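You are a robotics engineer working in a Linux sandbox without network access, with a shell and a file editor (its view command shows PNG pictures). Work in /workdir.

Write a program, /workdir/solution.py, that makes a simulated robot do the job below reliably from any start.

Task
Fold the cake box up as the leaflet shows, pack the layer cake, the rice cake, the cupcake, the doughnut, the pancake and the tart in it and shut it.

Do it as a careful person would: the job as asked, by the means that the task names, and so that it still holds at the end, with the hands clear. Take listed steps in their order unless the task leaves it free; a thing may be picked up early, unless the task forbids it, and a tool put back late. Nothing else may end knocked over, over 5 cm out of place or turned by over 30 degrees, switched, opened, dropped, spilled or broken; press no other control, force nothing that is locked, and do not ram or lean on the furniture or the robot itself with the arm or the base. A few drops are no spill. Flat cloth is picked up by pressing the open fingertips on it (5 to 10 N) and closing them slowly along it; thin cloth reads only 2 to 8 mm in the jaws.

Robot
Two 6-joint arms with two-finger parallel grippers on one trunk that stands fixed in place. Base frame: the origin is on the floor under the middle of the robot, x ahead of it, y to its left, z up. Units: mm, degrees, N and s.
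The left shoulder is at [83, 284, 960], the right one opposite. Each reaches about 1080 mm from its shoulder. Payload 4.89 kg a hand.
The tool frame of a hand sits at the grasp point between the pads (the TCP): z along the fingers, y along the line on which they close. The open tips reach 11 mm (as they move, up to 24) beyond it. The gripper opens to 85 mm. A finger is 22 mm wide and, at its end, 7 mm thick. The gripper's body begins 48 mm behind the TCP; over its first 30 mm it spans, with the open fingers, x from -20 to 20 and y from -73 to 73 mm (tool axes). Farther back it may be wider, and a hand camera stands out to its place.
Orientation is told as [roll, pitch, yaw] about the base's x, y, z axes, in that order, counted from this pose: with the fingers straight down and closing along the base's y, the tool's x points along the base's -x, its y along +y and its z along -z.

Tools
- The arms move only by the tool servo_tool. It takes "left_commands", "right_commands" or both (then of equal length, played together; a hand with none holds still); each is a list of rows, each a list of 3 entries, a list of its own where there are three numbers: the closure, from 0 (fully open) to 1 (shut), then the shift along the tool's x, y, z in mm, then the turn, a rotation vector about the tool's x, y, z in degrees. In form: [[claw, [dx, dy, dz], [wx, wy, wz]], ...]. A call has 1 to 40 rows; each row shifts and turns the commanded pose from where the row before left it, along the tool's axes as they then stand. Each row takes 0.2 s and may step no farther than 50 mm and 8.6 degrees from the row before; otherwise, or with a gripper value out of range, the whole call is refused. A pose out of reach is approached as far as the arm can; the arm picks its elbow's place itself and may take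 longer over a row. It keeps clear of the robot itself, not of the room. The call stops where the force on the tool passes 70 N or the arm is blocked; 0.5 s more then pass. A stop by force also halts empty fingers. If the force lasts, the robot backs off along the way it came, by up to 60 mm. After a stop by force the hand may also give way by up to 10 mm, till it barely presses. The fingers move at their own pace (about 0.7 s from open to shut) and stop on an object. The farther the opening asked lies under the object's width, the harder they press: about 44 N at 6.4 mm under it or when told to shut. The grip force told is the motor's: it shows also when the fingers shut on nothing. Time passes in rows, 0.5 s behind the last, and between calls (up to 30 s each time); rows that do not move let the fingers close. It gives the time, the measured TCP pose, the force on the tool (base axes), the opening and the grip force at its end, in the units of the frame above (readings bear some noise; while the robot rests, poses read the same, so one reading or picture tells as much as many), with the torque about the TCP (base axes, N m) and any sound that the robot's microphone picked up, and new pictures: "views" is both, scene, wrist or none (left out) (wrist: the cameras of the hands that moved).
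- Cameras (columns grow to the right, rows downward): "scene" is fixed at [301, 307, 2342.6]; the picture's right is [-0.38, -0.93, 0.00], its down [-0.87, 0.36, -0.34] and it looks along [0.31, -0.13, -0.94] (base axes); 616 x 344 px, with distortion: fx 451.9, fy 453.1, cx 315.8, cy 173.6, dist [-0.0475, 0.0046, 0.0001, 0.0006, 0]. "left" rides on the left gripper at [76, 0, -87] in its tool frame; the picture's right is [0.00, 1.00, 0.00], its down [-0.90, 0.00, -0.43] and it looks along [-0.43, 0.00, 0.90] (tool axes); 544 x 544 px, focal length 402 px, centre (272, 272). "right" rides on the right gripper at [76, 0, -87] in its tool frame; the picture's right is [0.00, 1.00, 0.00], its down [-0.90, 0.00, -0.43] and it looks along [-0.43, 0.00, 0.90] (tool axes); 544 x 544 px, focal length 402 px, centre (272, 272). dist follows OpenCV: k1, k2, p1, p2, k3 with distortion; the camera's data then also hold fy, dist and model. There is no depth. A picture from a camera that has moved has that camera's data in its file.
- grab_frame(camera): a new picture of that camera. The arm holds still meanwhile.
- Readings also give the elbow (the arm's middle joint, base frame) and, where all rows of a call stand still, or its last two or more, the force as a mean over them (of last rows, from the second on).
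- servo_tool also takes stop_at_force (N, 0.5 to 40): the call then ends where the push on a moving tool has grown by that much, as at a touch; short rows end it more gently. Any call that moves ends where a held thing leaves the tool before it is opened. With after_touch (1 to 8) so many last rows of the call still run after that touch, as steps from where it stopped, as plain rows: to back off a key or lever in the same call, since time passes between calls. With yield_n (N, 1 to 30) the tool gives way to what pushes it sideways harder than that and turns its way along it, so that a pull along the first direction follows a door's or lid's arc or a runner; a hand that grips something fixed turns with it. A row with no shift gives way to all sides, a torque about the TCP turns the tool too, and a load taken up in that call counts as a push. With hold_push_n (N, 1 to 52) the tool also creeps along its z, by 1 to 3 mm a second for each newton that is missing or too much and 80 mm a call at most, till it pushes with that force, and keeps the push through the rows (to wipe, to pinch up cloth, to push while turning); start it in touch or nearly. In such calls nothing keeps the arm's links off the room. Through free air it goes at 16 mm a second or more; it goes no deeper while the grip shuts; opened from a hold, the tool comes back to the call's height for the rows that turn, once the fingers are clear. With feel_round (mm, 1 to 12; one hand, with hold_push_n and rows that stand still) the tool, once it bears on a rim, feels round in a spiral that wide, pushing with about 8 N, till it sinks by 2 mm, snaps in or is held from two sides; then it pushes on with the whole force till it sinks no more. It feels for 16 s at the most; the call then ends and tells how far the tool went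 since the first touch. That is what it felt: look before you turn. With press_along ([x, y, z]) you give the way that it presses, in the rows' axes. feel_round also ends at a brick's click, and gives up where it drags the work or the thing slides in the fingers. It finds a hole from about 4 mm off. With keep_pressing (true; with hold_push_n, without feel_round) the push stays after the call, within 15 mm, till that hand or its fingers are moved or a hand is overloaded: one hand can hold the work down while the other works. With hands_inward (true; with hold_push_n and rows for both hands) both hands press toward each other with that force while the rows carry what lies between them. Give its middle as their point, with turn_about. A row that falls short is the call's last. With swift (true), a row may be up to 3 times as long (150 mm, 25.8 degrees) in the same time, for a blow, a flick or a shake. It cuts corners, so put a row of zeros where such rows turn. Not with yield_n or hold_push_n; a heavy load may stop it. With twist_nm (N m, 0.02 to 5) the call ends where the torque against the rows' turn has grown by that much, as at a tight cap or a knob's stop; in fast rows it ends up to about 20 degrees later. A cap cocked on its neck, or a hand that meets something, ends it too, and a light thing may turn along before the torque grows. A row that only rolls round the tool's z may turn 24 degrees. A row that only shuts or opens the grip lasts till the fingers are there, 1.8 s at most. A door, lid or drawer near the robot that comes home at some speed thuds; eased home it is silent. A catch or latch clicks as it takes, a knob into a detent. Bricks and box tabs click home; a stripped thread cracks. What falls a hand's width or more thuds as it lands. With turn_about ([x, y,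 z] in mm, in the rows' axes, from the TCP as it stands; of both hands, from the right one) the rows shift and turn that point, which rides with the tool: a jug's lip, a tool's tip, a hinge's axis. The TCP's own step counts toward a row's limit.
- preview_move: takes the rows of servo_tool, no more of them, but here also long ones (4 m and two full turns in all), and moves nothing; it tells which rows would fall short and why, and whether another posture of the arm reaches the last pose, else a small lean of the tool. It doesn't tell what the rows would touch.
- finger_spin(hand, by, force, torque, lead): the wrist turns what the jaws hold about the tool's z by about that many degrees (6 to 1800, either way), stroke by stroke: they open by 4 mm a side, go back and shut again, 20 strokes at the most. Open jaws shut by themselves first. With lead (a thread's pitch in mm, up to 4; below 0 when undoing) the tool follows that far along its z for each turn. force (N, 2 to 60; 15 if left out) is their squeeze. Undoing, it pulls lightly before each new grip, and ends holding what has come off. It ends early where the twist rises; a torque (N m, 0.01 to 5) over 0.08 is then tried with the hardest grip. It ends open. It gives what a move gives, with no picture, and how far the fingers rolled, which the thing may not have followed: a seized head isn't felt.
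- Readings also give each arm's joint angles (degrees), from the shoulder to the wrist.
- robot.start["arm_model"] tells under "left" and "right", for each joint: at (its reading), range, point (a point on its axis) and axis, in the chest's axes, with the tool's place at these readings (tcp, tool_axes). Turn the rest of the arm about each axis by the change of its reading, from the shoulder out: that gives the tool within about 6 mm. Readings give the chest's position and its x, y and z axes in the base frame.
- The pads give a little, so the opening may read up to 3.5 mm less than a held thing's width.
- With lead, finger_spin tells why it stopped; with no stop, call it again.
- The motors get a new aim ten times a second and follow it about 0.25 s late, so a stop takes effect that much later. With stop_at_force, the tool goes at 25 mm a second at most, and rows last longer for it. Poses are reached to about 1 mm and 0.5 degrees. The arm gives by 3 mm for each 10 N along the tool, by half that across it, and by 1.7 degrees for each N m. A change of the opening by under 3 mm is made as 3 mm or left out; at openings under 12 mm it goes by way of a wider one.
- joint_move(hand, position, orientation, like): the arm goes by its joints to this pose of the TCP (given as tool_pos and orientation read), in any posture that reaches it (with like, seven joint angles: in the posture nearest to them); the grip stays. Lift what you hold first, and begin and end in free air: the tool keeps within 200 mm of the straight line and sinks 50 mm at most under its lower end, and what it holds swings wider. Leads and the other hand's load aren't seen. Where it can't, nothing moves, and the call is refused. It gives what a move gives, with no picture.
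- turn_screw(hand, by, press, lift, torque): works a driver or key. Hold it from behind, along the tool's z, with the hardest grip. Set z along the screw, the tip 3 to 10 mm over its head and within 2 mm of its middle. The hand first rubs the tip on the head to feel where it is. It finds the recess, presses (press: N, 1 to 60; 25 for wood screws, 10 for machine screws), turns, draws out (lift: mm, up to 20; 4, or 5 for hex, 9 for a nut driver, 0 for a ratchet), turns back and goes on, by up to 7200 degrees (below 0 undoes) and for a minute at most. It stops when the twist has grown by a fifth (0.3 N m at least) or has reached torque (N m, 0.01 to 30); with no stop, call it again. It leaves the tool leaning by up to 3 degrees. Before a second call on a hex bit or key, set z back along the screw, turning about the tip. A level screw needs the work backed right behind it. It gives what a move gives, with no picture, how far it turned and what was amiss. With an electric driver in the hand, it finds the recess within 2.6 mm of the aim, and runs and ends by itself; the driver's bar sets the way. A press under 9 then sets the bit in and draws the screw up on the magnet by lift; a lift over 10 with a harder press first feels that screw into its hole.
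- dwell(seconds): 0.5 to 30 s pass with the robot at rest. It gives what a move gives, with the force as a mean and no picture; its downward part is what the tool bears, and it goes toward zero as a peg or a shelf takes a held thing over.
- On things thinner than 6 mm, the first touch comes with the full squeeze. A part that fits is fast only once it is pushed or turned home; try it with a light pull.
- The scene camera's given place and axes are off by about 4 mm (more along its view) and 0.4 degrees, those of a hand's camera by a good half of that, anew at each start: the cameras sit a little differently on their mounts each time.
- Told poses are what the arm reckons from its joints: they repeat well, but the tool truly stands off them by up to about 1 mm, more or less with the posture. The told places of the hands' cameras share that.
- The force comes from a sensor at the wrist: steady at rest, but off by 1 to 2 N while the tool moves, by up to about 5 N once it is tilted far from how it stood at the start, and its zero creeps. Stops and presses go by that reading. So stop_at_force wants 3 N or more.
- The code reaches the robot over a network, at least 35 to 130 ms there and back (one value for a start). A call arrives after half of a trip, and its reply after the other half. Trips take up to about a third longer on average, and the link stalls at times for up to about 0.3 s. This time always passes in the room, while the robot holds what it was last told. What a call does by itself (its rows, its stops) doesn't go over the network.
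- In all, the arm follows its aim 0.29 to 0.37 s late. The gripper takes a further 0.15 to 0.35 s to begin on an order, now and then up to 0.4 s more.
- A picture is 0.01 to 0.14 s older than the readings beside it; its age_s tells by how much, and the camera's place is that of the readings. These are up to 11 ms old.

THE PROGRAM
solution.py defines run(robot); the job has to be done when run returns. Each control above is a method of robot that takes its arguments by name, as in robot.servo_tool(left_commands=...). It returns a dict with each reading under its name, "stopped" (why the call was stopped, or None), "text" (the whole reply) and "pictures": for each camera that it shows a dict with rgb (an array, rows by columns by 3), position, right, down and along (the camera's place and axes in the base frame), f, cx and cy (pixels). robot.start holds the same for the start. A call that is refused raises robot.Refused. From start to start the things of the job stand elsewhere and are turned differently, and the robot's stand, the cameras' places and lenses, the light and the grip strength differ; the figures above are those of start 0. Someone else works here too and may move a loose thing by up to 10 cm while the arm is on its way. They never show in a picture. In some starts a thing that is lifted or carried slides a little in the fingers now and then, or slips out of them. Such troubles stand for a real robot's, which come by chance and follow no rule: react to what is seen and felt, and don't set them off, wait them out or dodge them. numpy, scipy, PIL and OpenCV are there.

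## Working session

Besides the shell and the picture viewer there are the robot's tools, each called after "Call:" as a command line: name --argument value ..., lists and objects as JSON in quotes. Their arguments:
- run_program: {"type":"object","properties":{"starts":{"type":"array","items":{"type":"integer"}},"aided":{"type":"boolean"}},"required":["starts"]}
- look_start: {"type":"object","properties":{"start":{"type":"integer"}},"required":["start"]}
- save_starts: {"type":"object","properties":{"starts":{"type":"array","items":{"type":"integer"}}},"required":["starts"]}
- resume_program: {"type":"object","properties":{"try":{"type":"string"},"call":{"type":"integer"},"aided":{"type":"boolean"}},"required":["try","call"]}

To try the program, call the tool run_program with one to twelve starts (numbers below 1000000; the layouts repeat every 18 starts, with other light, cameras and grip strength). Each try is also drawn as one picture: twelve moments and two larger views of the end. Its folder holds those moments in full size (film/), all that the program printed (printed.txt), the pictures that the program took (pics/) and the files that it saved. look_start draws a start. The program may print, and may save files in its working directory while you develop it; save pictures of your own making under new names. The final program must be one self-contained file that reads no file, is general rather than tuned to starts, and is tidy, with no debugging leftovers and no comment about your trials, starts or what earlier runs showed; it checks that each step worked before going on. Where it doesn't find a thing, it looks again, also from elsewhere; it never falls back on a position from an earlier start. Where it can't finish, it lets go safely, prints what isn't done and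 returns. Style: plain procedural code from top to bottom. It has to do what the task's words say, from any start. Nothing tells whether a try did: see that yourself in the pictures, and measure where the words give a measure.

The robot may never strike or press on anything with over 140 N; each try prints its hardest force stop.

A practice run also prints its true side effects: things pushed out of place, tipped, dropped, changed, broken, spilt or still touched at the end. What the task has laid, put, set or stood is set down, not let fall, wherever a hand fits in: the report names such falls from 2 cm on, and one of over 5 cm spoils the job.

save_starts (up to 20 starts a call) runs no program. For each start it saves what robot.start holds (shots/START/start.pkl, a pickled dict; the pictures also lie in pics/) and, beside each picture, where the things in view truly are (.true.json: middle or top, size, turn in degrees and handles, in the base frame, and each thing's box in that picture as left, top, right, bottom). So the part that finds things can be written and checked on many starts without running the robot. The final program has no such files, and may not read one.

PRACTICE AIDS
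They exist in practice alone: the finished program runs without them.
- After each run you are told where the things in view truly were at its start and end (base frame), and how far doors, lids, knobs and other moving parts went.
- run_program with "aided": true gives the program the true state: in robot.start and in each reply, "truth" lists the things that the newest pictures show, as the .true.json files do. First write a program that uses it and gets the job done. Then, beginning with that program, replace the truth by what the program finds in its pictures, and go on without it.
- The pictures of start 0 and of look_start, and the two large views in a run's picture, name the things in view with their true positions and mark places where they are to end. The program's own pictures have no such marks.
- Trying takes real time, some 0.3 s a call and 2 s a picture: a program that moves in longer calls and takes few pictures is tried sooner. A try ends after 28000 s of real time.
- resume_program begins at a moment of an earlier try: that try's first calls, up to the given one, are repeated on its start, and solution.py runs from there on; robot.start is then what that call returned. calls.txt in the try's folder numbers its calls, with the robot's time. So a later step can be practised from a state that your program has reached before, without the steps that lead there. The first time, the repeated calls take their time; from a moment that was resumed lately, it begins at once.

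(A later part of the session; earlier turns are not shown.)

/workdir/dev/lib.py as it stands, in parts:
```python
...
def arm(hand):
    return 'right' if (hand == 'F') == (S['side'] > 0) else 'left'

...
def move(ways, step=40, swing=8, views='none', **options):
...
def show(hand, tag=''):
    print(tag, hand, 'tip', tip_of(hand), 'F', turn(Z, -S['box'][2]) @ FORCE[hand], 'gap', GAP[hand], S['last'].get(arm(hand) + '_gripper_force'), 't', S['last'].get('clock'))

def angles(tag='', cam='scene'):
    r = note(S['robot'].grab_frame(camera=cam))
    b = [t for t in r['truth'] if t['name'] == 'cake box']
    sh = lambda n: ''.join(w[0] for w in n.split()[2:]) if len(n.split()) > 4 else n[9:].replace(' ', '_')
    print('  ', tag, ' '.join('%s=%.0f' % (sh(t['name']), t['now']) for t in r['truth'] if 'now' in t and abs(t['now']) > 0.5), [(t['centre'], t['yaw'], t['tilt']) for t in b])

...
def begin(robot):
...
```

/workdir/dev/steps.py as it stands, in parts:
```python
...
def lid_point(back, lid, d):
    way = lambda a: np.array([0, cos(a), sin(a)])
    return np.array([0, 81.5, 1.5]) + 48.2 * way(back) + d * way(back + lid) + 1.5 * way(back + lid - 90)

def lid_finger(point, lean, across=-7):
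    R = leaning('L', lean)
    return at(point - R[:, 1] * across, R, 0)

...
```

Call:
resume_program --try "runs/026_start0" --call 195 --aided true

```text
start 0: the program ran to its end; ended at 416 s after 28 calls; force stops 0; side effects: none; picture: runs/027_start0/film.png
truly, at the start (base frame, mm): cake box middle [842.0, 8.0, 741.0], turned 17.0 degrees; layer cake middle [879.0, 631.0, 765.0], turned 155.0 degrees; cake box inside top [841.0, 10.0, 743.0], turned 17.0 degrees; rice cake middle [758.0, -331.0, 765.0], turned -52.0 degrees; cupcake middle [831.0, 561.0, 767.0], turned 143.0 degrees; doughnut middle [833.0, -290.0, 760.0], turned -64.0 degrees; pancake middle [782.0, 491.0, 761.0], turned 158.0 degrees; tart middle [908.0, -250.0, 761.0], turned -49.0 degrees; cake box lid flap middle [751.0, 297.0, 741.0], turned to 0.0 degrees (shut 90.0, open 0.0); cake box left lid wing middle [674.0, 175.0, 741.0], turned to 0.0 degrees (shut 90.0, open 0.0); cake box lid middle [780.0, 205.0, 741.0], turned to 0.0 degrees (shut 90.0, open 0.0); leaf board middle [831.0, 561.0, 745.0], turned 148.0 degrees; cake box right lid wing middle [885.0, 241.0, 741.0], turned to 0.0 degrees (shut 90.0, open 0.0); cake box left back ear middle [695.0, 72.0, 741.0], turned to 0.0 degrees (shut 90.0, open 0.0); cake box back wall middle [810.0, 109.0, 741.0], turned to -0.0 degrees (shut 90.0, open 0.0)
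truly, at the end (base frame, mm): cake box middle [669.0, 1.0, 741.0], turned 2.0 degrees; layer cake middle [879.0, 631.0, 765.0], turned 155.0 degrees; cake box inside top [669.0, 2.0, 743.0], turned 2.0 degrees; rice cake middle [758.0, -331.0, 765.0], turned -52.0 degrees; cupcake middle [831.0, 561.0, 767.0], turned 143.0 degrees; doughnut middle [833.0, -290.0, 760.0], turned -64.0 degrees; pancake middle [782.0, 491.0, 761.0], turned 158.0 degrees; tart middle [908.0, -250.0, 761.0], turned -49.0 degrees; cake box wall top middle [671.0, -78.0, 790.0], turned to 88.9 degrees (shut 90.0, open 0.0); cake box front wall middle [671.0, -81.0, 766.0], turned to 89.4 degrees (shut 90.0, open 0.0); cake box inner wall middle [671.0, -74.0, 766.0], turned to 90.2 degrees (shut 90.0, open 0.0); cake box left front ear middle [603.0, -80.0, 766.0], turned to 89.6 degrees (shut 90.0, open 0.0); cake box left side middle [572.0, -2.0, 766.0], turned to 89.1 degrees (shut 90.0, open 0.0); cake box right side middle [765.0, 3.0, 766.0], turned to 89.1 degrees (shut 90.0, open 0.0); cake box right back ear middle [736.0, 83.0, 766.0], turned to 85.4 degrees (shut 90.0, open 0.0); cake box left back ear middle [596.0, 82.0, 766.0], turned to 80.3 degrees (shut 90.0, open 0.0)
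truly, parts that move: cake box lid flap turns from 90 (shut) to 0 (open) degrees: 0 at the start, 0 to 172 on the way, 101.4 at the end; cake box left lid wing turns from 90 (shut) to 0 (open) degrees: 0 at the start, -0.1 to 167.4 on the way, 98.4 at the end; cake box lid turns from 90 (shut) to 0 (open) degrees: 0 at the start, 0 to 0.1 on the way, -0 at the end; cake box right lid wing turns from 90 (shut) to 0 (open) degrees: 0 at the start, 0 to 169.9 on the way, 99.9 at the end; cake box left back ear turns from 90 (shut) to 0 (open) degrees: 0 at the start, 0 to 80.4 on the way, 80.3 at the end; cake box back wall turns from 90 (shut) to 0 (open) degrees: -0 at the start, -0.1 to 4.5 on the way, 4.5 at the end; cake box wall top turns from 90 (shut) to 0 (open) degrees: 89 at the start, 88.9 to 89 on the way, 88.9 at the end; cake box left front ear turns from 90 (shut) to 0 (open) degrees: 89.6 at the start, 89.6 to 89.6 on the way, 89.6 at the end
low L tip [-82.9 310.7 -24.5] F [ 0.7 -0.2  1. ] gap 0.0 35.5 t 379.7
under L tip [-83.3 269.3  -4.6] F [1.4 1.5 0.5] gap 0.0 35.0 t 382.6
90 L tip [ -0.5  74.5 178.4] F [ 0.5 -0.1  1.3] gap 0.0 35.2 t 389.6
    inner_wall=90 front_wall=89 wall_top=89 lfe=90 right_side=89 left_side=89 lbe=80 back_wall=4 [([669.0, 4.0, 741.0], 1.0, 0)]
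    inner_wall=90 front_wall=89 wall_top=89 lfe=90 right_side=89 left_side=89 rbe=85 lbe=80 [([669.0, 4.0, 741.0], 1.0, 0)]
40 L tip [ -1.1   3.  150.8] F [ 0.2 -0.   0.6] gap 0.0 35.6 t 392.7
    inner_wall=90 front_wall=89 wall_top=89 lfe=90 right_side=89 left_side=89 rbe=85 lbe=80 [([669.0, 4.0, 741.0], 1.0, 0)]
60 L tip [ -0.4 -28.5 114.5] F [-0.1  0.1  0.3] gap 0.0 35.5 t 401.7
    wall_top=89 front_wall=89 inner_wall=90 lfe=90 left_side=89 right_side=89 rbe=85 lbe=80 [([669.0, 1.0, 741.0], 2.0, 0)]
70 L tip [ -0.3 -38.   95.1] F [-0.6 -0.5  0.8] gap 0.0 35.6 t 404.6
    wall_top=89 front_wall=89 inner_wall=90 lfe=90 left_side=89 right_side=89 rbe=85 lbe=80 [([669.0, 1.0, 741.0], 2.0, 0)]
76 L tip [ -0.7 -42.2  81.2] F [ 0.7  0.2 -0.5] gap 0.0 35.2 t 406.2
    wall_top=89 front_wall=89 inner_wall=90 lfe=90 left_side=89 right_side=89 rbe=85 lbe=80 [([669.0, 1.0, 741.0], 2.0, 0)]
82 L tip [ -0.9 -44.8  68.1] F [-0.2  0.   0.6] gap 0.0 35.7 t 407.9
    wall_top=89 front_wall=89 inner_wall=90 lfe=90 left_side=89 right_side=89 rbe=85 lbe=80 [([669.0, 1.0, 741.0], 2.0, 0)]
88 L tip [ -0.1 -46.2  54.1] F [ 0.4 -0.2  0.2] gap 0.0 35.7 t 409.5
    wall_top=89 front_wall=89 inner_wall=90 lfe=90 left_side=89 right_side=89 rbe=85 lbe=80 [([669.0, 1.0, 741.0], 2.0, 0)]
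92 L tip [ -0.3 -46.1  45.2] F [0.6 1.6 1.7] gap 0.0 35.6 t 410.8
    wall_top=89 front_wall=89 inner_wall=90 lfe=90 left_side=89 right_side=89 rbe=85 lbe=80 [([669.0, 1.0, 741.0], 2.0, 0)]
94 L tip [ -1.1 -45.6  40.4] F [0.5 1.6 1.4] gap 0.0 35.4 t 411.8
    wall_top=89 front_wall=89 inner_wall=90 lfe=90 left_side=89 right_side=89 rbe=85 lbe=80 [([669.0, 1.0, 741.0], 2.0, 0)]
96 L tip [ -0.6 -45.4  35.9] F [0.5 2.2 1.5] gap 0.0 35.2 t 412.8
    wall_top=89 front_wall=89 inner_wall=90 lfe=90 left_side=89 right_side=89 rbe=85 lbe=80 [([669.0, 1.0, 741.0], 2.0, 0)]
    wall_top=89 front_wall=89 inner_wall=90 lfe=90 left_side=89 right_side=89 rbe=85 lbe=80 [([669.0, 1.0, 741.0], 2.0, 0)]
```

```bash
cd /workdir && cat > dev/run1.py <<'E'

def run(robot):
    begin(robot)
    corner = -83 * X
    for a in range(0, 46, 5):
        move({'L': [lid_finger(lid_point(a, 6, 133) + corner * np.interp(a, [10, 50], [1, 0]), np.interp(a, [30, 90], [45, 30]))]}, step=8, views='both' if a in (0, 10, 20, 30) else 'none'); show('L', a); angles(cam=arm('L'))
E
cat dev/lib.py dev/steps.py dev/run1.py > solution.py
```

```text
(no output)
```

Call:
resume_program --try "runs/027_start0" --call 198 --aided true

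```text
start 0: the program ran to its end; ended at 397 s after 20 calls; force stops 0; side effects: kuih box is still touched; kuih box lid is still touched; picture: runs/028_start0/film.png
truly, at the start (base frame, mm): cake box middle [842.0, 8.0, 741.0], turned 17.0 degrees; layer cake middle [879.0, 631.0, 765.0], turned 155.0 degrees; cake box inside top [841.0, 10.0, 743.0], turned 17.0 degrees; rice cake middle [758.0, -331.0, 765.0], turned -52.0 degrees; cupcake middle [831.0, 561.0, 767.0], turned 143.0 degrees; doughnut middle [833.0, -290.0, 760.0], turned -64.0 degrees; pancake middle [782.0, 491.0, 761.0], turned 158.0 degrees; tart middle [908.0, -250.0, 761.0], turned -49.0 degrees; cake box lid flap middle [751.0, 297.0, 741.0], turned to 0.0 degrees (shut 90.0, open 0.0); cake box left lid wing middle [674.0, 175.0, 741.0], turned to 0.0 degrees (shut 90.0, open 0.0); cake box lid middle [780.0, 205.0, 741.0], turned to 0.0 degrees (shut 90.0, open 0.0); leaf board middle [831.0, 561.0, 745.0], turned 148.0 degrees; cake box right lid wing middle [885.0, 241.0, 741.0], turned to 0.0 degrees (shut 90.0, open 0.0); cake box left back ear middle [695.0, 72.0, 741.0], turned to 0.0 degrees (shut 90.0, open 0.0); cake box back wall middle [810.0, 109.0, 741.0], turned to -0.0 degrees (shut 90.0, open 0.0)
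truly, at the end (base frame, mm): cake box middle [669.0, 4.0, 741.0], turned 1.0 degrees; layer cake middle [879.0, 631.0, 765.0], turned 155.0 degrees; cake box inside top [669.0, 6.0, 743.0], turned 1.0 degrees; rice cake middle [758.0, -331.0, 765.0], turned -52.0 degrees; cupcake middle [831.0, 561.0, 767.0], turned 143.0 degrees; doughnut middle [833.0, -290.0, 760.0], turned -64.0 degrees; pancake middle [782.0, 491.0, 761.0], turned 158.0 degrees; tart middle [908.0, -250.0, 761.0], turned -49.0 degrees; cake box inner wall middle [671.0, -70.0, 766.0], turned to 90.2 degrees (shut 90.0, open 0.0); cake box lid flap middle [664.0, 191.0, 904.0], turned to 101.4 degrees (shut 90.0, open 0.0); cake box front wall middle [671.0, -77.0, 766.0], turned to 89.4 degrees (shut 90.0, open 0.0); cake box wall top middle [671.0, -74.0, 790.0], turned to 88.9 degrees (shut 90.0, open 0.0); cake box left front ear middle [603.0, -76.0, 766.0], turned to 89.6 degrees (shut 90.0, open 0.0); cake box lid middle [665.0, 168.0, 833.0], turned to 21.8 degrees (shut 90.0, open 0.0); cake box right side middle [766.0, 7.0, 766.0], turned to 89.1 degrees (shut 90.0, open 0.0); cake box left side middle [572.0, 2.0, 766.0], turned to 89.0 degrees (shut 90.0, open 0.0)
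truly, parts that move: cake box lid flap turns from 90 (shut) to 0 (open) degrees: 0 at the start, 0 to 101.5 on the way, 101.4 at the end; cake box left lid wing turns from 90 (shut) to 0 (open) degrees: 0 at the start, 0 to 98.4 on the way, 98.4 at the end; cake box lid turns from 90 (shut) to 0 (open) degrees: 0 at the start, 0 to 22.5 on the way, 21.8 at the end; cake box right lid wing turns from 90 (shut) to 0 (open) degrees: 0 at the start, 0 to 0 on the way, 0 at the end; cake box left back ear turns from 90 (shut) to 0 (open) degrees: 0 at the start, 0 to 0 on the way, 0 at the end; cake box back wall turns from 90 (shut) to 0 (open) degrees: -0 at the start, -0 to -0 on the way, -0 at the end; cake box inner wall turns from 90 (shut) to 0 (open) degrees: 90.2 at the start, 90.2 to 90.2 on the way, 90.2 at the end; cake box front wall turns from 90 (shut) to 0 (open) degrees: 89.4 at the start, 89.4 to 89.4 on the way, 89.4 at the end
0 L tip [-82.9 266.8   9.2] F [0.1 1.9 0.9] gap 0.0 35.3 t 383.8
    inner_wall=90 front_wall=89 wall_top=89 llw=98 lid_flap=101 right_side=89 left_side=89 lid=6 [([669.0, 4.0, 741.0], 2.0, 0)]
5 L tip [-82.6 265.   24.3] F [ 0.2 -0.6  0.3] gap 0.0 35.7 t 385.0
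    inner_wall=90 front_wall=89 wall_top=89 llw=98 lid_flap=101 right_side=89 left_side=89 lid=8 [([669.0, 4.0, 741.0], 2.0, 0)]
10 L tip [-82.9 262.5  40.2] F [ 0.9  0.1 -0.2] gap 0.0 35.0 t 386.3
    inner_wall=90 front_wall=89 wall_top=89 llw=98 lid_flap=101 right_side=89 left_side=89 lid=10 [([669.0, 4.0, 741.0], 2.0, 0)]
15 L tip [-71.9 257.8  55.2] F [ 0.6  1.2 -0.1] gap 0.0 35.6 t 387.7
    inner_wall=90 front_wall=89 wall_top=89 lid_flap=101 llw=98 right_side=89 left_side=89 lid=12 [([669.0, 4.0, 741.0], 2.0, 0)]
20 L tip [-61.3 251.7  70. ] F [0.4 1.3 0.5] gap 0.0 35.6 t 389.2
    inner_wall=90 front_wall=89 wall_top=89 lid_flap=101 rfe=90 llw=98 lid=13 right_side=89 [([669.0, 4.0, 741.0], 1.0, 0)]
25 L tip [-50.9 245.3  84.3] F [-0.4  1.3  0.1] gap 0.0 35.3 t 390.6
    inner_wall=90 front_wall=89 wall_top=89 lid_flap=101 llw=98 lid=15 right_side=89 left_side=89 [([669.0, 4.0, 741.0], 1.0, 0)]
30 L tip [-40.4 237.1  97.2] F [0.3 0.6 0.6] gap 0.0 35.3 t 392.1
    inner_wall=90 front_wall=89 wall_top=89 lid_flap=101 lid=18 llw=98 right_side=89 left_side=89 [([669.0, 4.0, 741.0], 1.0, 0)]
35 L tip [-29.9 227.8 110.6] F [0.6 0.3 0.9] gap 0.0 35.3 t 393.5
    inner_wall=90 front_wall=89 wall_top=89 lid_flap=101 lfe=90 lid=21 llw=98 right_side=89 [([669.0, 4.0, 741.0], 1.0, 0)]
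40 L tip [-19.1 216.9 122.9] F [0.9 1.1 0.4] gap 0.0 35.4 t 394.9
    inner_wall=90 lid_flap=101 front_wall=89 wall_top=89 lfe=90 lid=22 right_side=89 left_side=89 [([669.0, 4.0, 741.0], 1.0, 0)]
45 L tip [-10.6 206.2 133. ] F [0.9 0.6 0.9] gap 0.0 35.5 t 396.4
    inner_wall=90 lid_flap=101 front_wall=89 wall_top=89 lfe=90 lid=22 right_side=89 left_side=89 [([669.0, 4.0, 741.0], 1.0, 0)]
```

```bash
cd /workdir; ls; wc -l dev/*.py; cat dev/lib.py
```

```text
dev
pics
runs
shots
solution.py
start0
   60 dev/base.py
   20 dev/geom.py
   19 dev/handrect.py
   24 dev/lay.py
  114 dev/lib.py
   22 dev/rect.py
    6 dev/run1.py
  197 dev/steps.py
  462 total
import numpy as np, cv2, pickle
from scipy.spatial.transform import Rotation as Rot
np.set_printoptions(precision=1, suppress=True, linewidth=200)

TABLE = 740.0
DOWN = np.diag([-1.0, 1.0, -1.0])
X, Y, Z = np.eye(3)
S = {'side': 1, 'box': None, 'robot': None}
POSE, AIM, FORCE, GAP, ASKED = {}, {}, {}, {}, {'F': 85.0, 'L': 85.0}
TR = {}

def turn(axis, deg):
    return Rot.from_rotvec(np.asarray(axis, float) * deg, degrees=True).as_matrix()

def sin(a): return np.sin(np.radians(a))
def cos(a): return np.cos(np.radians(a))

def arm(hand):
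    return 'right' if (hand == 'F') == (S['side'] > 0) else 'left'

def note(r):
    m = np.array([1.0, S['side'], 1.0])
    for hand in 'FL':
        a = arm(hand)
        if a + '_tool_pos' in r:
            R = Rot.from_euler('xyz', r[a + '_orientation'], degrees=True).as_matrix() @ DOWN
            POSE[hand] = (m * r[a + '_tool_pos'], m[:, None] * R * m)
            FORCE[hand] = m * r[a + '_wrist_force']
            GAP[hand] = r[a + '_opening']
    for t in r.get('truth') or []:
        TR[t['name'].replace('cake box ', '')] = t
    for l in r['text'].split('\n'):
        if not l.startswith(('stopped in row', 'left_', 'right_', 'clock', 'chest', 'left joints', 'right joints', 'taken', 'stops so far')) or (l.startswith('stopped') and 'as was asked' not in l):
            print('   !', l[:200])
    S['last'] = r
    return r

def tip_length(gap):
    return np.interp(gap, [0, 10, 21, 32, 42.5, 53, 64.4, 75, 85.3], [23.7, 24.1, 24.1, 23.5, 22.4, 20.5, 17.9, 14.8, 11.0])

def rows_of(start, ways, step, swing):
    (p0, Ra), rows, s = start, [], S['side']
    for p1, Rb, gap in ways:
        w = Rot.from_matrix(Ra.T @ Rb).as_rotvec(degrees=True)
        n = int(max(1, np.ceil(np.linalg.norm(p1 - p0) / step), np.ceil(np.linalg.norm(w) / swing)))
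        for i in range(n):
            d = (Ra @ turn(w, i / n)).T @ (p1 - p0) / n
            rows.append([float(np.clip(1 - gap / 85.3, 0, 1)), (d * [1, s, 1]).tolist(), (w / n * [s, 1, s]).tolist()])
        p0, Ra = p1, Rb
    return rows

def move(ways, step=40, swing=8, views='none', **options):
    rows = {h: rows_of(AIM[h], w, step, swing) for h, w in ways.items()}
    n = max(map(len, rows.values()))
    for h in rows:
        rows[h] += [[rows[h][-1][0], [0, 0, 0], [0, 0, 0]]] * (n - len(rows[h]))
        ASKED[h] = ways[h][-1][2]
    if 'press_along' in options:
        options['press_along'] = ((AIM[next(iter(ways))][1].T @ options['press_along']) * [1, S['side'], 1]).tolist()
    for i in range(0, n, 40):
        r = note(S['robot'].servo_tool(**{arm(h) + '_commands': rows[h][i:i + 40] for h in rows}, views=views if i + 40 >= n else 'none', **options))
        short = r['stopped'] or 'out of reach' in r['text']
        if short:
            break
    for h in ways:
        AIM[h] = ways[h][-1][:2]
        if short:
            AIM[h] = POSE[h]
        elif 'hold_push_n' in options:
            AIM[h] = (POSE[h][0] - FORCE[h] / 2.7, AIM[h][1])
        elif np.linalg.norm(FORCE[h]) < 2.0 and np.linalg.norm(AIM[h][0] - POSE[h][0]) > 1.5:
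            AIM[h] = POSE[h]
    if r['stopped'] and 'left the tool' in r['stopped']:
        near = {h: int(np.argmin([np.linalg.norm(p - POSE[h][0]) for p, _, _ in w])) for h, w in ways.items()}
        return move({h: w[min(near[h] + 1, len(w) - 1):] for h, w in ways.items()}, step, swing, views, **options)
    return r

def at(tip, R, gap, box=None):
    x, y, yaw = box if box is not None else S['box']
    B = turn(Z, yaw)
    return (np.array([x, y, TABLE]) + B @ (np.asarray(tip, float) - R[:, 2] * tip_length(gap)), B @ R, gap)

def tip_of(hand):
    x, y, yaw = S['box']
    p, R = POSE[hand]
    return turn(Z, -yaw) @ (p + R[:, 2] * tip_length(ASKED[hand]) - [x, y, TABLE])

def here(hand, shift=(0, 0, 0), gap=None):
    return (AIM[hand][0] + shift, AIM[hand][1], ASKED[hand] if gap is None else gap)

def show(hand, tag=''):
    print(tag, hand, 'tip', tip_of(hand), 'F', turn(Z, -S['box'][2]) @ FORCE[hand], 'gap', GAP[hand], S['last'].get(arm(hand) + '_gripper_force'), 't', S['last'].get('clock'))

def angles(tag='', cam='scene'):
    r = note(S['robot'].grab_frame(camera=cam))
    b = [t for t in r['truth'] if t['name'] == 'cake box']
    sh = lambda n: ''.join(w[0] for w in n.split()[2:]) if len(n.split()) > 4 else n[9:].replace(' ', '_')
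    print('  ', tag, ' '.join('%s=%.0f' % (sh(t['name']), t['now']) for t in r['truth'] if 'now' in t and abs(t['now']) > 0.5), [(t['centre'], t['yaw'], t['tilt']) for t in b])

def true_box():
    b = TR['cake box']
    S['side'] = 1 if abs(b['yaw']) < 90 else -1
    S['box'] = np.array([b['centre'][0], b['centre'][1] * S['side'], (S['side'] * b['yaw'] + 90) % 180 - 90], float)

def begin(robot):
    S['robot'] = robot
    note(robot.start)
    if 'cake box' not in TR:
        note(robot.grab_frame(camera='scene'))
    true_box()
    note(robot.start)
    for h in 'FL':
        ASKED[h] = GAP[h] if GAP[h] > 2 else 0
        AIM[h] = (POSE[h][0] - FORCE[h] / 2.7 * (np.linalg.norm(FORCE[h]) > 3), POSE[h][1])
```

```bash
cd /workdir; cat dev/steps.py; cat dev/run1.py
```

```text
END = {'F': -1, 'L': 1}

def leaning(hand, lean, spin=0, ahead=0):
    return turn(Y, -ahead) @ turn(X, -END[hand] * lean) @ turn(Z, -END[hand] * spin) @ DOWN

def heel(R):
    return 11 * abs(R[2, 0]) + 7 * abs(R[2, 1])

def lowest(R):
    return -np.sign(R[2, 0].round(3)) * 11 * R[:, 0] - np.sign(R[2, 1].round(3)) * 7 * R[:, 1]

def slide(goal):
    start = S['box']
    spots = {'F': np.array([95.0, -152, 0]), 'L': np.array([84.0, 294, 0])}
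    R = {'F': leaning('F', 12, 0, 25), 'L': leaning('L', 0, 0, 25)}
    off = {'F': 14 * X - 4 * Y, 'L': 14 * X + 4 * Y}
    spot = lambda h, z, k=1, box=None: at(spots[h] + k * off[h] + z * Z - lowest(R[h]), R[h], 0, box)
    move({h: [spot(h, 120), spot(h, 8)] for h in 'FL'})
    z = {}
    for h in 'FL':
        move({h: [spot(h, -6)]}, step=3, stop_at_force=4)
        z[h] = tip_of(h)[2] - heel(R[h]) - 1
    print(z)
    n = int(max(np.linalg.norm(goal[:2] - start[:2]) / 10, abs(goal[2] - start[2]) / 2, 1))
    move({h: [spot(h, z[h], 0, start + (goal - start) * k) for k in [0, 0, *np.linspace(0, 1, n + 1), 1]] for h in 'FL'}, step=15)
    S['box'] = goal
    show('F', 'slid'); show('L')
    move({h: [spot(h, 3), spot(h, 120)] for h in 'FL'})

def hold(hand, x, y, lean=30, push=40):
    R = leaning(hand, lean, 90)
    move({hand: [at((x, y, 110), R, 30), at((x, y, 20), R, 30)]})
    move({hand: [at((x, y, 2), R, 30)]}, step=3, stop_at_force=4)
    move({hand: [here(hand)] * 6}, hold_push_n=push, keep_pressing=True, press_along=-Z)
    show(hand, 'hold')

def let_go(hand):
    move({hand: [here(hand, (0, 0, 25)), here(hand, (0, 0, 110))]})

def aside(hand):
    move({hand: [at((0, END[hand] * 220 + 50, 150), DOWN, 0)]})

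def force_of(hand):
    return turn(Z, -S['box'][2]) @ FORCE[hand]

def pry(hand, hinge, out, length, R, face, press=8):
    outside = hinge + out * (length + face + 7)
    move({hand: [at(outside + 70 * Z, R, 0)]})
    for attempt in range(4):
        move({hand: [at(outside + 8 * Z, R, 0)]})
        move({hand: [at(outside - 8 * Z, R, 0)]}, step=3, stop_at_force=4)
        low = tip_of(hand)[2]
        free = force_of(hand)
        move({hand: [at(outside - 14 * out + low * Z, R, 0)]}, step=1.5, stop_at_force=4)
        miss = (tip_of(hand) - hinge) @ out - face - length
        arc = lambda a, p=press: at(hinge + out * (miss + length * cos(a) + 1.5 * sin(a) + face - p) + Z * (low - 2 + length * sin(a)), R, 0)
        move({hand: [arc(0, p) for p in np.linspace(0, press, 5)] + [arc(a) for a in [0, 0, 2, 4, 7, 10, 14, 20, 26, 32, 36, 36, 36]]})
        push = (force_of(hand) - free) @ out
        print('pry miss %.1f low %.1f push %.1f' % (miss, low, push)); show(hand); angles()
        outside = hinge + out * (length + face + 7 + miss)
        move({hand: [arc(36, 0), at(outside + 22 * Z, R, 0)]})
        if push > 4:
            return miss, low

def fold(hand, hinge, out, length, final, R, face=11, wait=5):
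    hinge, out = np.array([*hinge, 0.0]), np.array([*out, 0.0])
    miss, low = pry(hand, hinge, out, length, R, face)
    angles('rest')
    hinge = hinge + out * miss

    def arc(a):
        press = np.interp(a, [10, 25, 60, 90], [5.5, 5.5, 2.5, 2.5])
        if a <= 90:
            return at(hinge + out * (length * cos(a) + 1.5 * sin(a) + face - press) + Z * (max(low, heel(R)) + length * (sin(a) - sin(11))), R, 0)
        r = length - 10
        return at(hinge + out * (r * cos(a) + 1.5 * sin(a) + face - press) + Z * (heel(R) + 0.5 + r * sin(a) - 1.5 * cos(a)), R, 0)

    move({hand: [at(hinge + out * (length + face + 5) + Z * max(low, heel(R)), R, 0)] + [arc(a) for a in [11, 11, 11, *np.arange(14, final, 6), final]]})
    note(S['robot'].dwell(seconds=wait)); show(hand, 'final'); angles()
    move({hand: [arc(a) for a in np.linspace(final, final * 0.5, 6)] + [at(hinge + out * (length * 0.4 + face) + 70 * Z, R, 0)]}); angles()

def fold_ear(hand, sx, sy, final):
    def spot(a, z=14, off=0):
        d = np.array([-sx * sin(a), sy * cos(a), 0])
        n = np.array([sx * cos(a), sy * sin(a), 0])
        reach = max(11 * abs(n[0]) + 7 * abs(n[1]), 8 * abs(n[0]) + 13 * abs(n[1]))
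        return at(np.array([sx * 96.5, sy * 78.2, z]) + 36 * d + (1.5 + reach + off) * n, leaning(hand, np.interp(a, [0, 60], [12, 0])), 0)
    move({hand: [spot(0, 75, 20), spot(0, 14, 20)]})
    move({hand: [spot(a) for a in [*range(0, final, 10), final, final]]}); angles()
    move({hand: [spot(a) for a in np.linspace(final, 65, 6)] + [spot(65, 75)]}); angles()

def sides_and_ears():
    aside('L')
    hold('F', 0, -20)
    for sx in (-1, 1):
        fold('L', (sx * 96.5, 25), (sx, 0), 48.2, 146, DOWN)
    for sx in (1, -1):
        fold_ear('L', sx, 1, 162)
    let_go('F')
    aside('F')
    hold('L', 0, 25)
    for sx in (1, -1):
        fold_ear('F', sx, -1, 162)

def chain(a1, a23, d):
    way = lambda a: np.array([0, -cos(a), sin(a)])
    return np.array([0, -81.5, 1.5]) + 48 * way(a1) + 7 * way(a1 + min(0.5 * a23, 60)) + d * way(a1 + a23) + 1.5 * way(a1 + a23 - 90)

def straddle(y, z, gap, lean):
    return at(np.array([0, y + gap / 2 * cos(lean), z + gap / 2 * sin(lean)]), leaning('F', lean), gap)

def way(a):
    return np.array([0, -cos(a), sin(a)])

def finger(point, gap, lean, across):
    R = leaning('F', lean)
    return at(point - R[:, 1] * across, R, gap)

def raise_front():
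    corner = -93 * X
    start = corner + [0, -205, -12]
    move({'F': [finger(start + 100 * Z, 0, 45, 7), finger(start + 20 * Z, 0, 45, 7)]})
    move({'F': [finger(start - 8 * Z, 0, 45, 7)]}, step=4, stop_at_force=4); show('F', 'low')
    move({'F': [finger(corner + [0, -176, -20], 0, 45, 7), finger(corner + [0, -166, 0], 0, 45, 7)]}, step=5, stop_at_force=15); show('F', 'under')
    move({'F': [finger(chain(a, 10, 33) + corner * np.interp(a, [15, 50], [1, 0]), 0, np.interp(a, [30, 90], [45, 30]), 7) for a in range(0, 91, 4)]}); show('F', '90'); angles(cam=arm('F'))
    for part in ((15, 25, 35, 45), (55, 65, 75), (85, 95), (105, 115), (125,)):
        move({'F': [finger(chain(91, a, 32), 0, np.interp(a, [10, 90], [30, 0]), np.interp(a, [85, 100], [7, -7])) for a in part]}, step=4); show('F', part[-1]); angles(cam=arm('F'))
    note(S['robot'].dwell(seconds=3))
    move({'F': [finger(chain(a1, a, 38), 0, 0, 7) for a1, a in ((90, 100), (90, 80), (80, 65), (65, 55), (45, 45))]}, step=8); show('F', 'free'); angles(cam=arm('F'))

def roll_front():
    line = -35 * X
    move({'F': [finger(chain(42, 42, 38) + line, 56, 45, 28)] * 3})
    move({'F': [finger(chain(a1, a, 34) + line, 56, 45, 28) for a1, a in ((50, 50), (65, 60), (80, 70), (90, 80), (90, 90))]}, step=6); show('F', 'straddle'); angles(cam=arm('F'))
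    def pinch(a):
        p, lean = chain(90, a, 32) + line, (180 - a) / 2
        gap = (p[1] + 83.5) / cos(lean)
        return finger(p, gap - np.interp(a, [160, 180], [0, 3]), lean, gap / 2)
    for part in ((97, 104, 111, 118, 125, 131, 137, 143, 150), (155, 160, 165, 172, 180, 180)):
        move({'F': [pinch(a) for a in part]}, step=3); show('F', part[-1]); angles(cam=arm('F'))

def nudge_sides():
    for sx in (1, -1):
        spot = lambda x, z: at((sx * x, -45, z), DOWN, 0)
        move({'F': [spot(130, 80), spot(130, 36)]})
        move({'F': [spot(106, 36)] * 3}, step=8); show('F', 'nudge')
        move({'F': [spot(125, 36), spot(125, 80)]}); angles()

def press_top():
    move({'L': [here('L', (0, 0, 25)), here('L', (0, 20, 60))]})
    R = leaning('L', 35, 0)
    spot = lambda z, back=0: at(np.array([72, -77, z]) - lowest(R) - back * R[:, 2], R, 0)
    move({'L': [spot(60, 60)]}); show('L', 'near')
    move({'L': [spot(62)]}, step=5); show('L', 'over')
    for z in (55, 50, 46, 42, 38, 34, 30):
        move({'L': [spot(z)] * 3}, step=4); show('L', 'press'); angles(cam=arm('F'))
    move({'L': [spot(60), spot(60, 100)]}, views='wrist')

def table_edge():
    for y in (-250, -150):
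        move({'F': [at((-125, y, 80), DOWN, 0)], }); move({'F': [at((-125, y, -15), DOWN, 0)]}, stop_at_force=5)
        move({'F': [at((-40, y, -15), DOWN, 0)]}, step=4, stop_at_force=4); show('F', 'edge'); print(POSE['F'][0] + 11 * X)
        move({'F': [at((-125, y, -15), DOWN, 0), at((-125, y, 80), DOWN, 0)]})

def lid_point(back, lid, d):
    way = lambda a: np.array([0, cos(a), sin(a)])
    return np.array([0, 81.5, 1.5]) + 48.2 * way(back) + d * way(back + lid) + 1.5 * way(back + lid - 90)

def lid_finger(point, lean, across=-7):
    R = leaning('L', lean)
    return at(point - R[:, 1] * across, R, 0)

def wings_and_flap():
    aside('L')
    hold('F', 0, 180)
    for sx in (-1, 1):
        fold('L', (sx * 92.2, 228), (sx, 0), 40, 170, DOWN)
    fold('L', (0, 282.6), (0, 1), 40.4, 172, leaning('L', 0, 90))
    let_go('F')

def raise_lid():
    corner = -83 * X
    start = corner + [0, 306, -12]
    move({'L': [lid_finger(start + 100 * Z, 45), lid_finger(start + 20 * Z, 45)]})
    move({'L': [lid_finger(start - 8 * Z, 45)]}, step=4, stop_at_force=6); show('L', 'low')
    move({'L': [lid_finger(corner + [0, 277, -20], 45), lid_finger(corner + [0, 264, 0], 45)]}, step=5, stop_at_force=15); show('L', 'under')
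    move({'L': [lid_finger(lid_point(a, 6, 133) + corner * np.interp(a, [10, 50], [1, 0]), np.interp(a, [30, 90], [45, 30])) for a in range(0, 93, 3)]}); show('L', '90'); angles(); angles(cam=arm('L'))
    move({'L': [lid_finger(lid_point(91, a, 133), np.interp(a, [10, 70], [30, 0])) for a in range(9, 42, 3)]}); show('L', '40'); angles(cam=arm('L'))

def shut_lid():
    move({'F': [here('F', (0, 0, 10)), here('F', (0, -40, 70)), here('F', (0, -110, 70))]})
    R = leaning('F', 45)
    move({'F': [at((0, -120, 30), R, 0), at((0, -91, 30), R, 0)]})
    for part in ((45, 50, 55, 60), (65, 70), (73, 76), (79, 82), (85, 88), (90, 92), (94,), (96,)):
        move({'L': [lid_finger(lid_point(91, a, 133), np.interp(a, [10, 70], [30, 0])) for a in part]}, step=5); show('L', part[-1]); angles(cam=arm('L'))
    move({'L': [here('L', (0, 0, 100))]}, step=10, views='both'); angles(cam=arm('L'))

def run(robot):
    begin(robot)
    corner = -83 * X
    for a in range(0, 46, 5):
        move({'L': [lid_finger(lid_point(a, 6, 133) + corner * np.interp(a, [10, 50], [1, 0]), np.interp(a, [30, 90], [45, 30]))]}, step=8, views='both' if a in (0, 10, 20, 30) else 'none'); show('L', a); angles(cam=arm('L'))
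```

```bash
cd /workdir; ls runs | tail -5; ls runs/028_start0 runs/028_start0/pics | head -60; cat runs/028_start0/printed.txt | tail -40; ls pics start0/pics
```

```text
024_start0
025_start0
026_start0
027_start0
028_start0
runs/028_start0:
calls.txt
film
film.png
pics
printed.txt
solution.py

runs/028_start0/pics:
245_left.json
245_left.png
245_scene.json
245_scene.png
246_left.json
246_left.png
248_left.json
248_left.png
249_left.json
249_left.png
249_scene.json
249_scene.png
250_left.json
250_left.png
252_left.json
252_left.png
253_left.json
253_left.png
253_scene.json
253_scene.png
254_left.json
254_left.png
256_left.json
256_left.png
257_left.json
257_left.png
257_scene.json
257_scene.png
258_left.json
258_left.png
260_left.json
260_left.png
262_left.json
262_left.png
264_left.json
264_left.png
0 L tip [-82.9 266.8   9.2] F [0.1 1.9 0.9] gap 0.0 35.3 t 383.8
    inner_wall=90 front_wall=89 wall_top=89 llw=98 lid_flap=101 right_side=89 left_side=89 lid=6 [([669.0, 4.0, 741.0], 2.0, 0)]
5 L tip [-82.6 265.   24.3] F [ 0.2 -0.6  0.3] gap 0.0 35.7 t 385.0
    inner_wall=90 front_wall=89 wall_top=89 llw=98 lid_flap=101 right_side=89 left_side=89 lid=8 [([669.0, 4.0, 741.0], 2.0, 0)]
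10 L tip [-82.9 262.5  40.2] F [ 0.9  0.1 -0.2] gap 0.0 35.0 t 386.3
    inner_wall=90 front_wall=89 wall_top=89 llw=98 lid_flap=101 right_side=89 left_side=89 lid=10 [([669.0, 4.0, 741.0], 2.0, 0)]
15 L tip [-71.9 257.8  55.2] F [ 0.6  1.2 -0.1] gap 0.0 35.6 t 387.7
    inner_wall=90 front_wall=89 wall_top=89 lid_flap=101 llw=98 right_side=89 left_side=89 lid=12 [([669.0, 4.0, 741.0], 2.0, 0)]
20 L tip [-61.3 251.7  70. ] F [0.4 1.3 0.5] gap 0.0 35.6 t 389.2
    inner_wall=90 front_wall=89 wall_top=89 lid_flap=101 rfe=90 llw=98 lid=13 right_side=89 [([669.0, 4.0, 741.0], 1.0, 0)]
25 L tip [-50.9 245.3  84.3] F [-0.4  1.3  0.1] gap 0.0 35.3 t 390.6
    inner_wall=90 front_wall=89 wall_top=89 lid_flap=101 llw=98 lid=15 right_side=89 left_side=89 [([669.0, 4.0, 741.0], 1.0, 0)]
30 L tip [-40.4 237.1  97.2] F [0.3 0.6 0.6] gap 0.0 35.3 t 392.1
    inner_wall=90 front_wall=89 wall_top=89 lid_flap=101 lid=18 llw=98 right_side=89 left_side=89 [([669.0, 4.0, 741.0], 1.0, 0)]
35 L tip [-29.9 227.8 110.6] F [0.6 0.3 0.9] gap 0.0 35.3 t 393.5
    inner_wall=90 front_wall=89 wall_top=89 lid_flap=101 lfe=90 lid=21 llw=98 right_side=89 [([669.0, 4.0, 741.0], 1.0, 0)]
40 L tip [-19.1 216.9 122.9] F [0.9 1.1 0.4] gap 0.0 35.4 t 394.9
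    inner_wall=90 lid_flap=101 front_wall=89 wall_top=89 lfe=90 lid=22 right_side=89 left_side=89 [([669.0, 4.0, 741.0], 1.0, 0)]
45 L tip [-10.6 206.2 133. ] F [0.9 0.6 0.9] gap 0.0 35.5 t 396.4
    inner_wall=90 lid_flap=101 front_wall=89 wall_top=89 lfe=90 lid=22 right_side=89 left_side=89 [([669.0, 4.0, 741.0], 1.0, 0)]
pics:
m.png

start0/pics:
000_left.json
000_left.png
000_right.json
000_right.png
000_scene.json
000_scene.png
```

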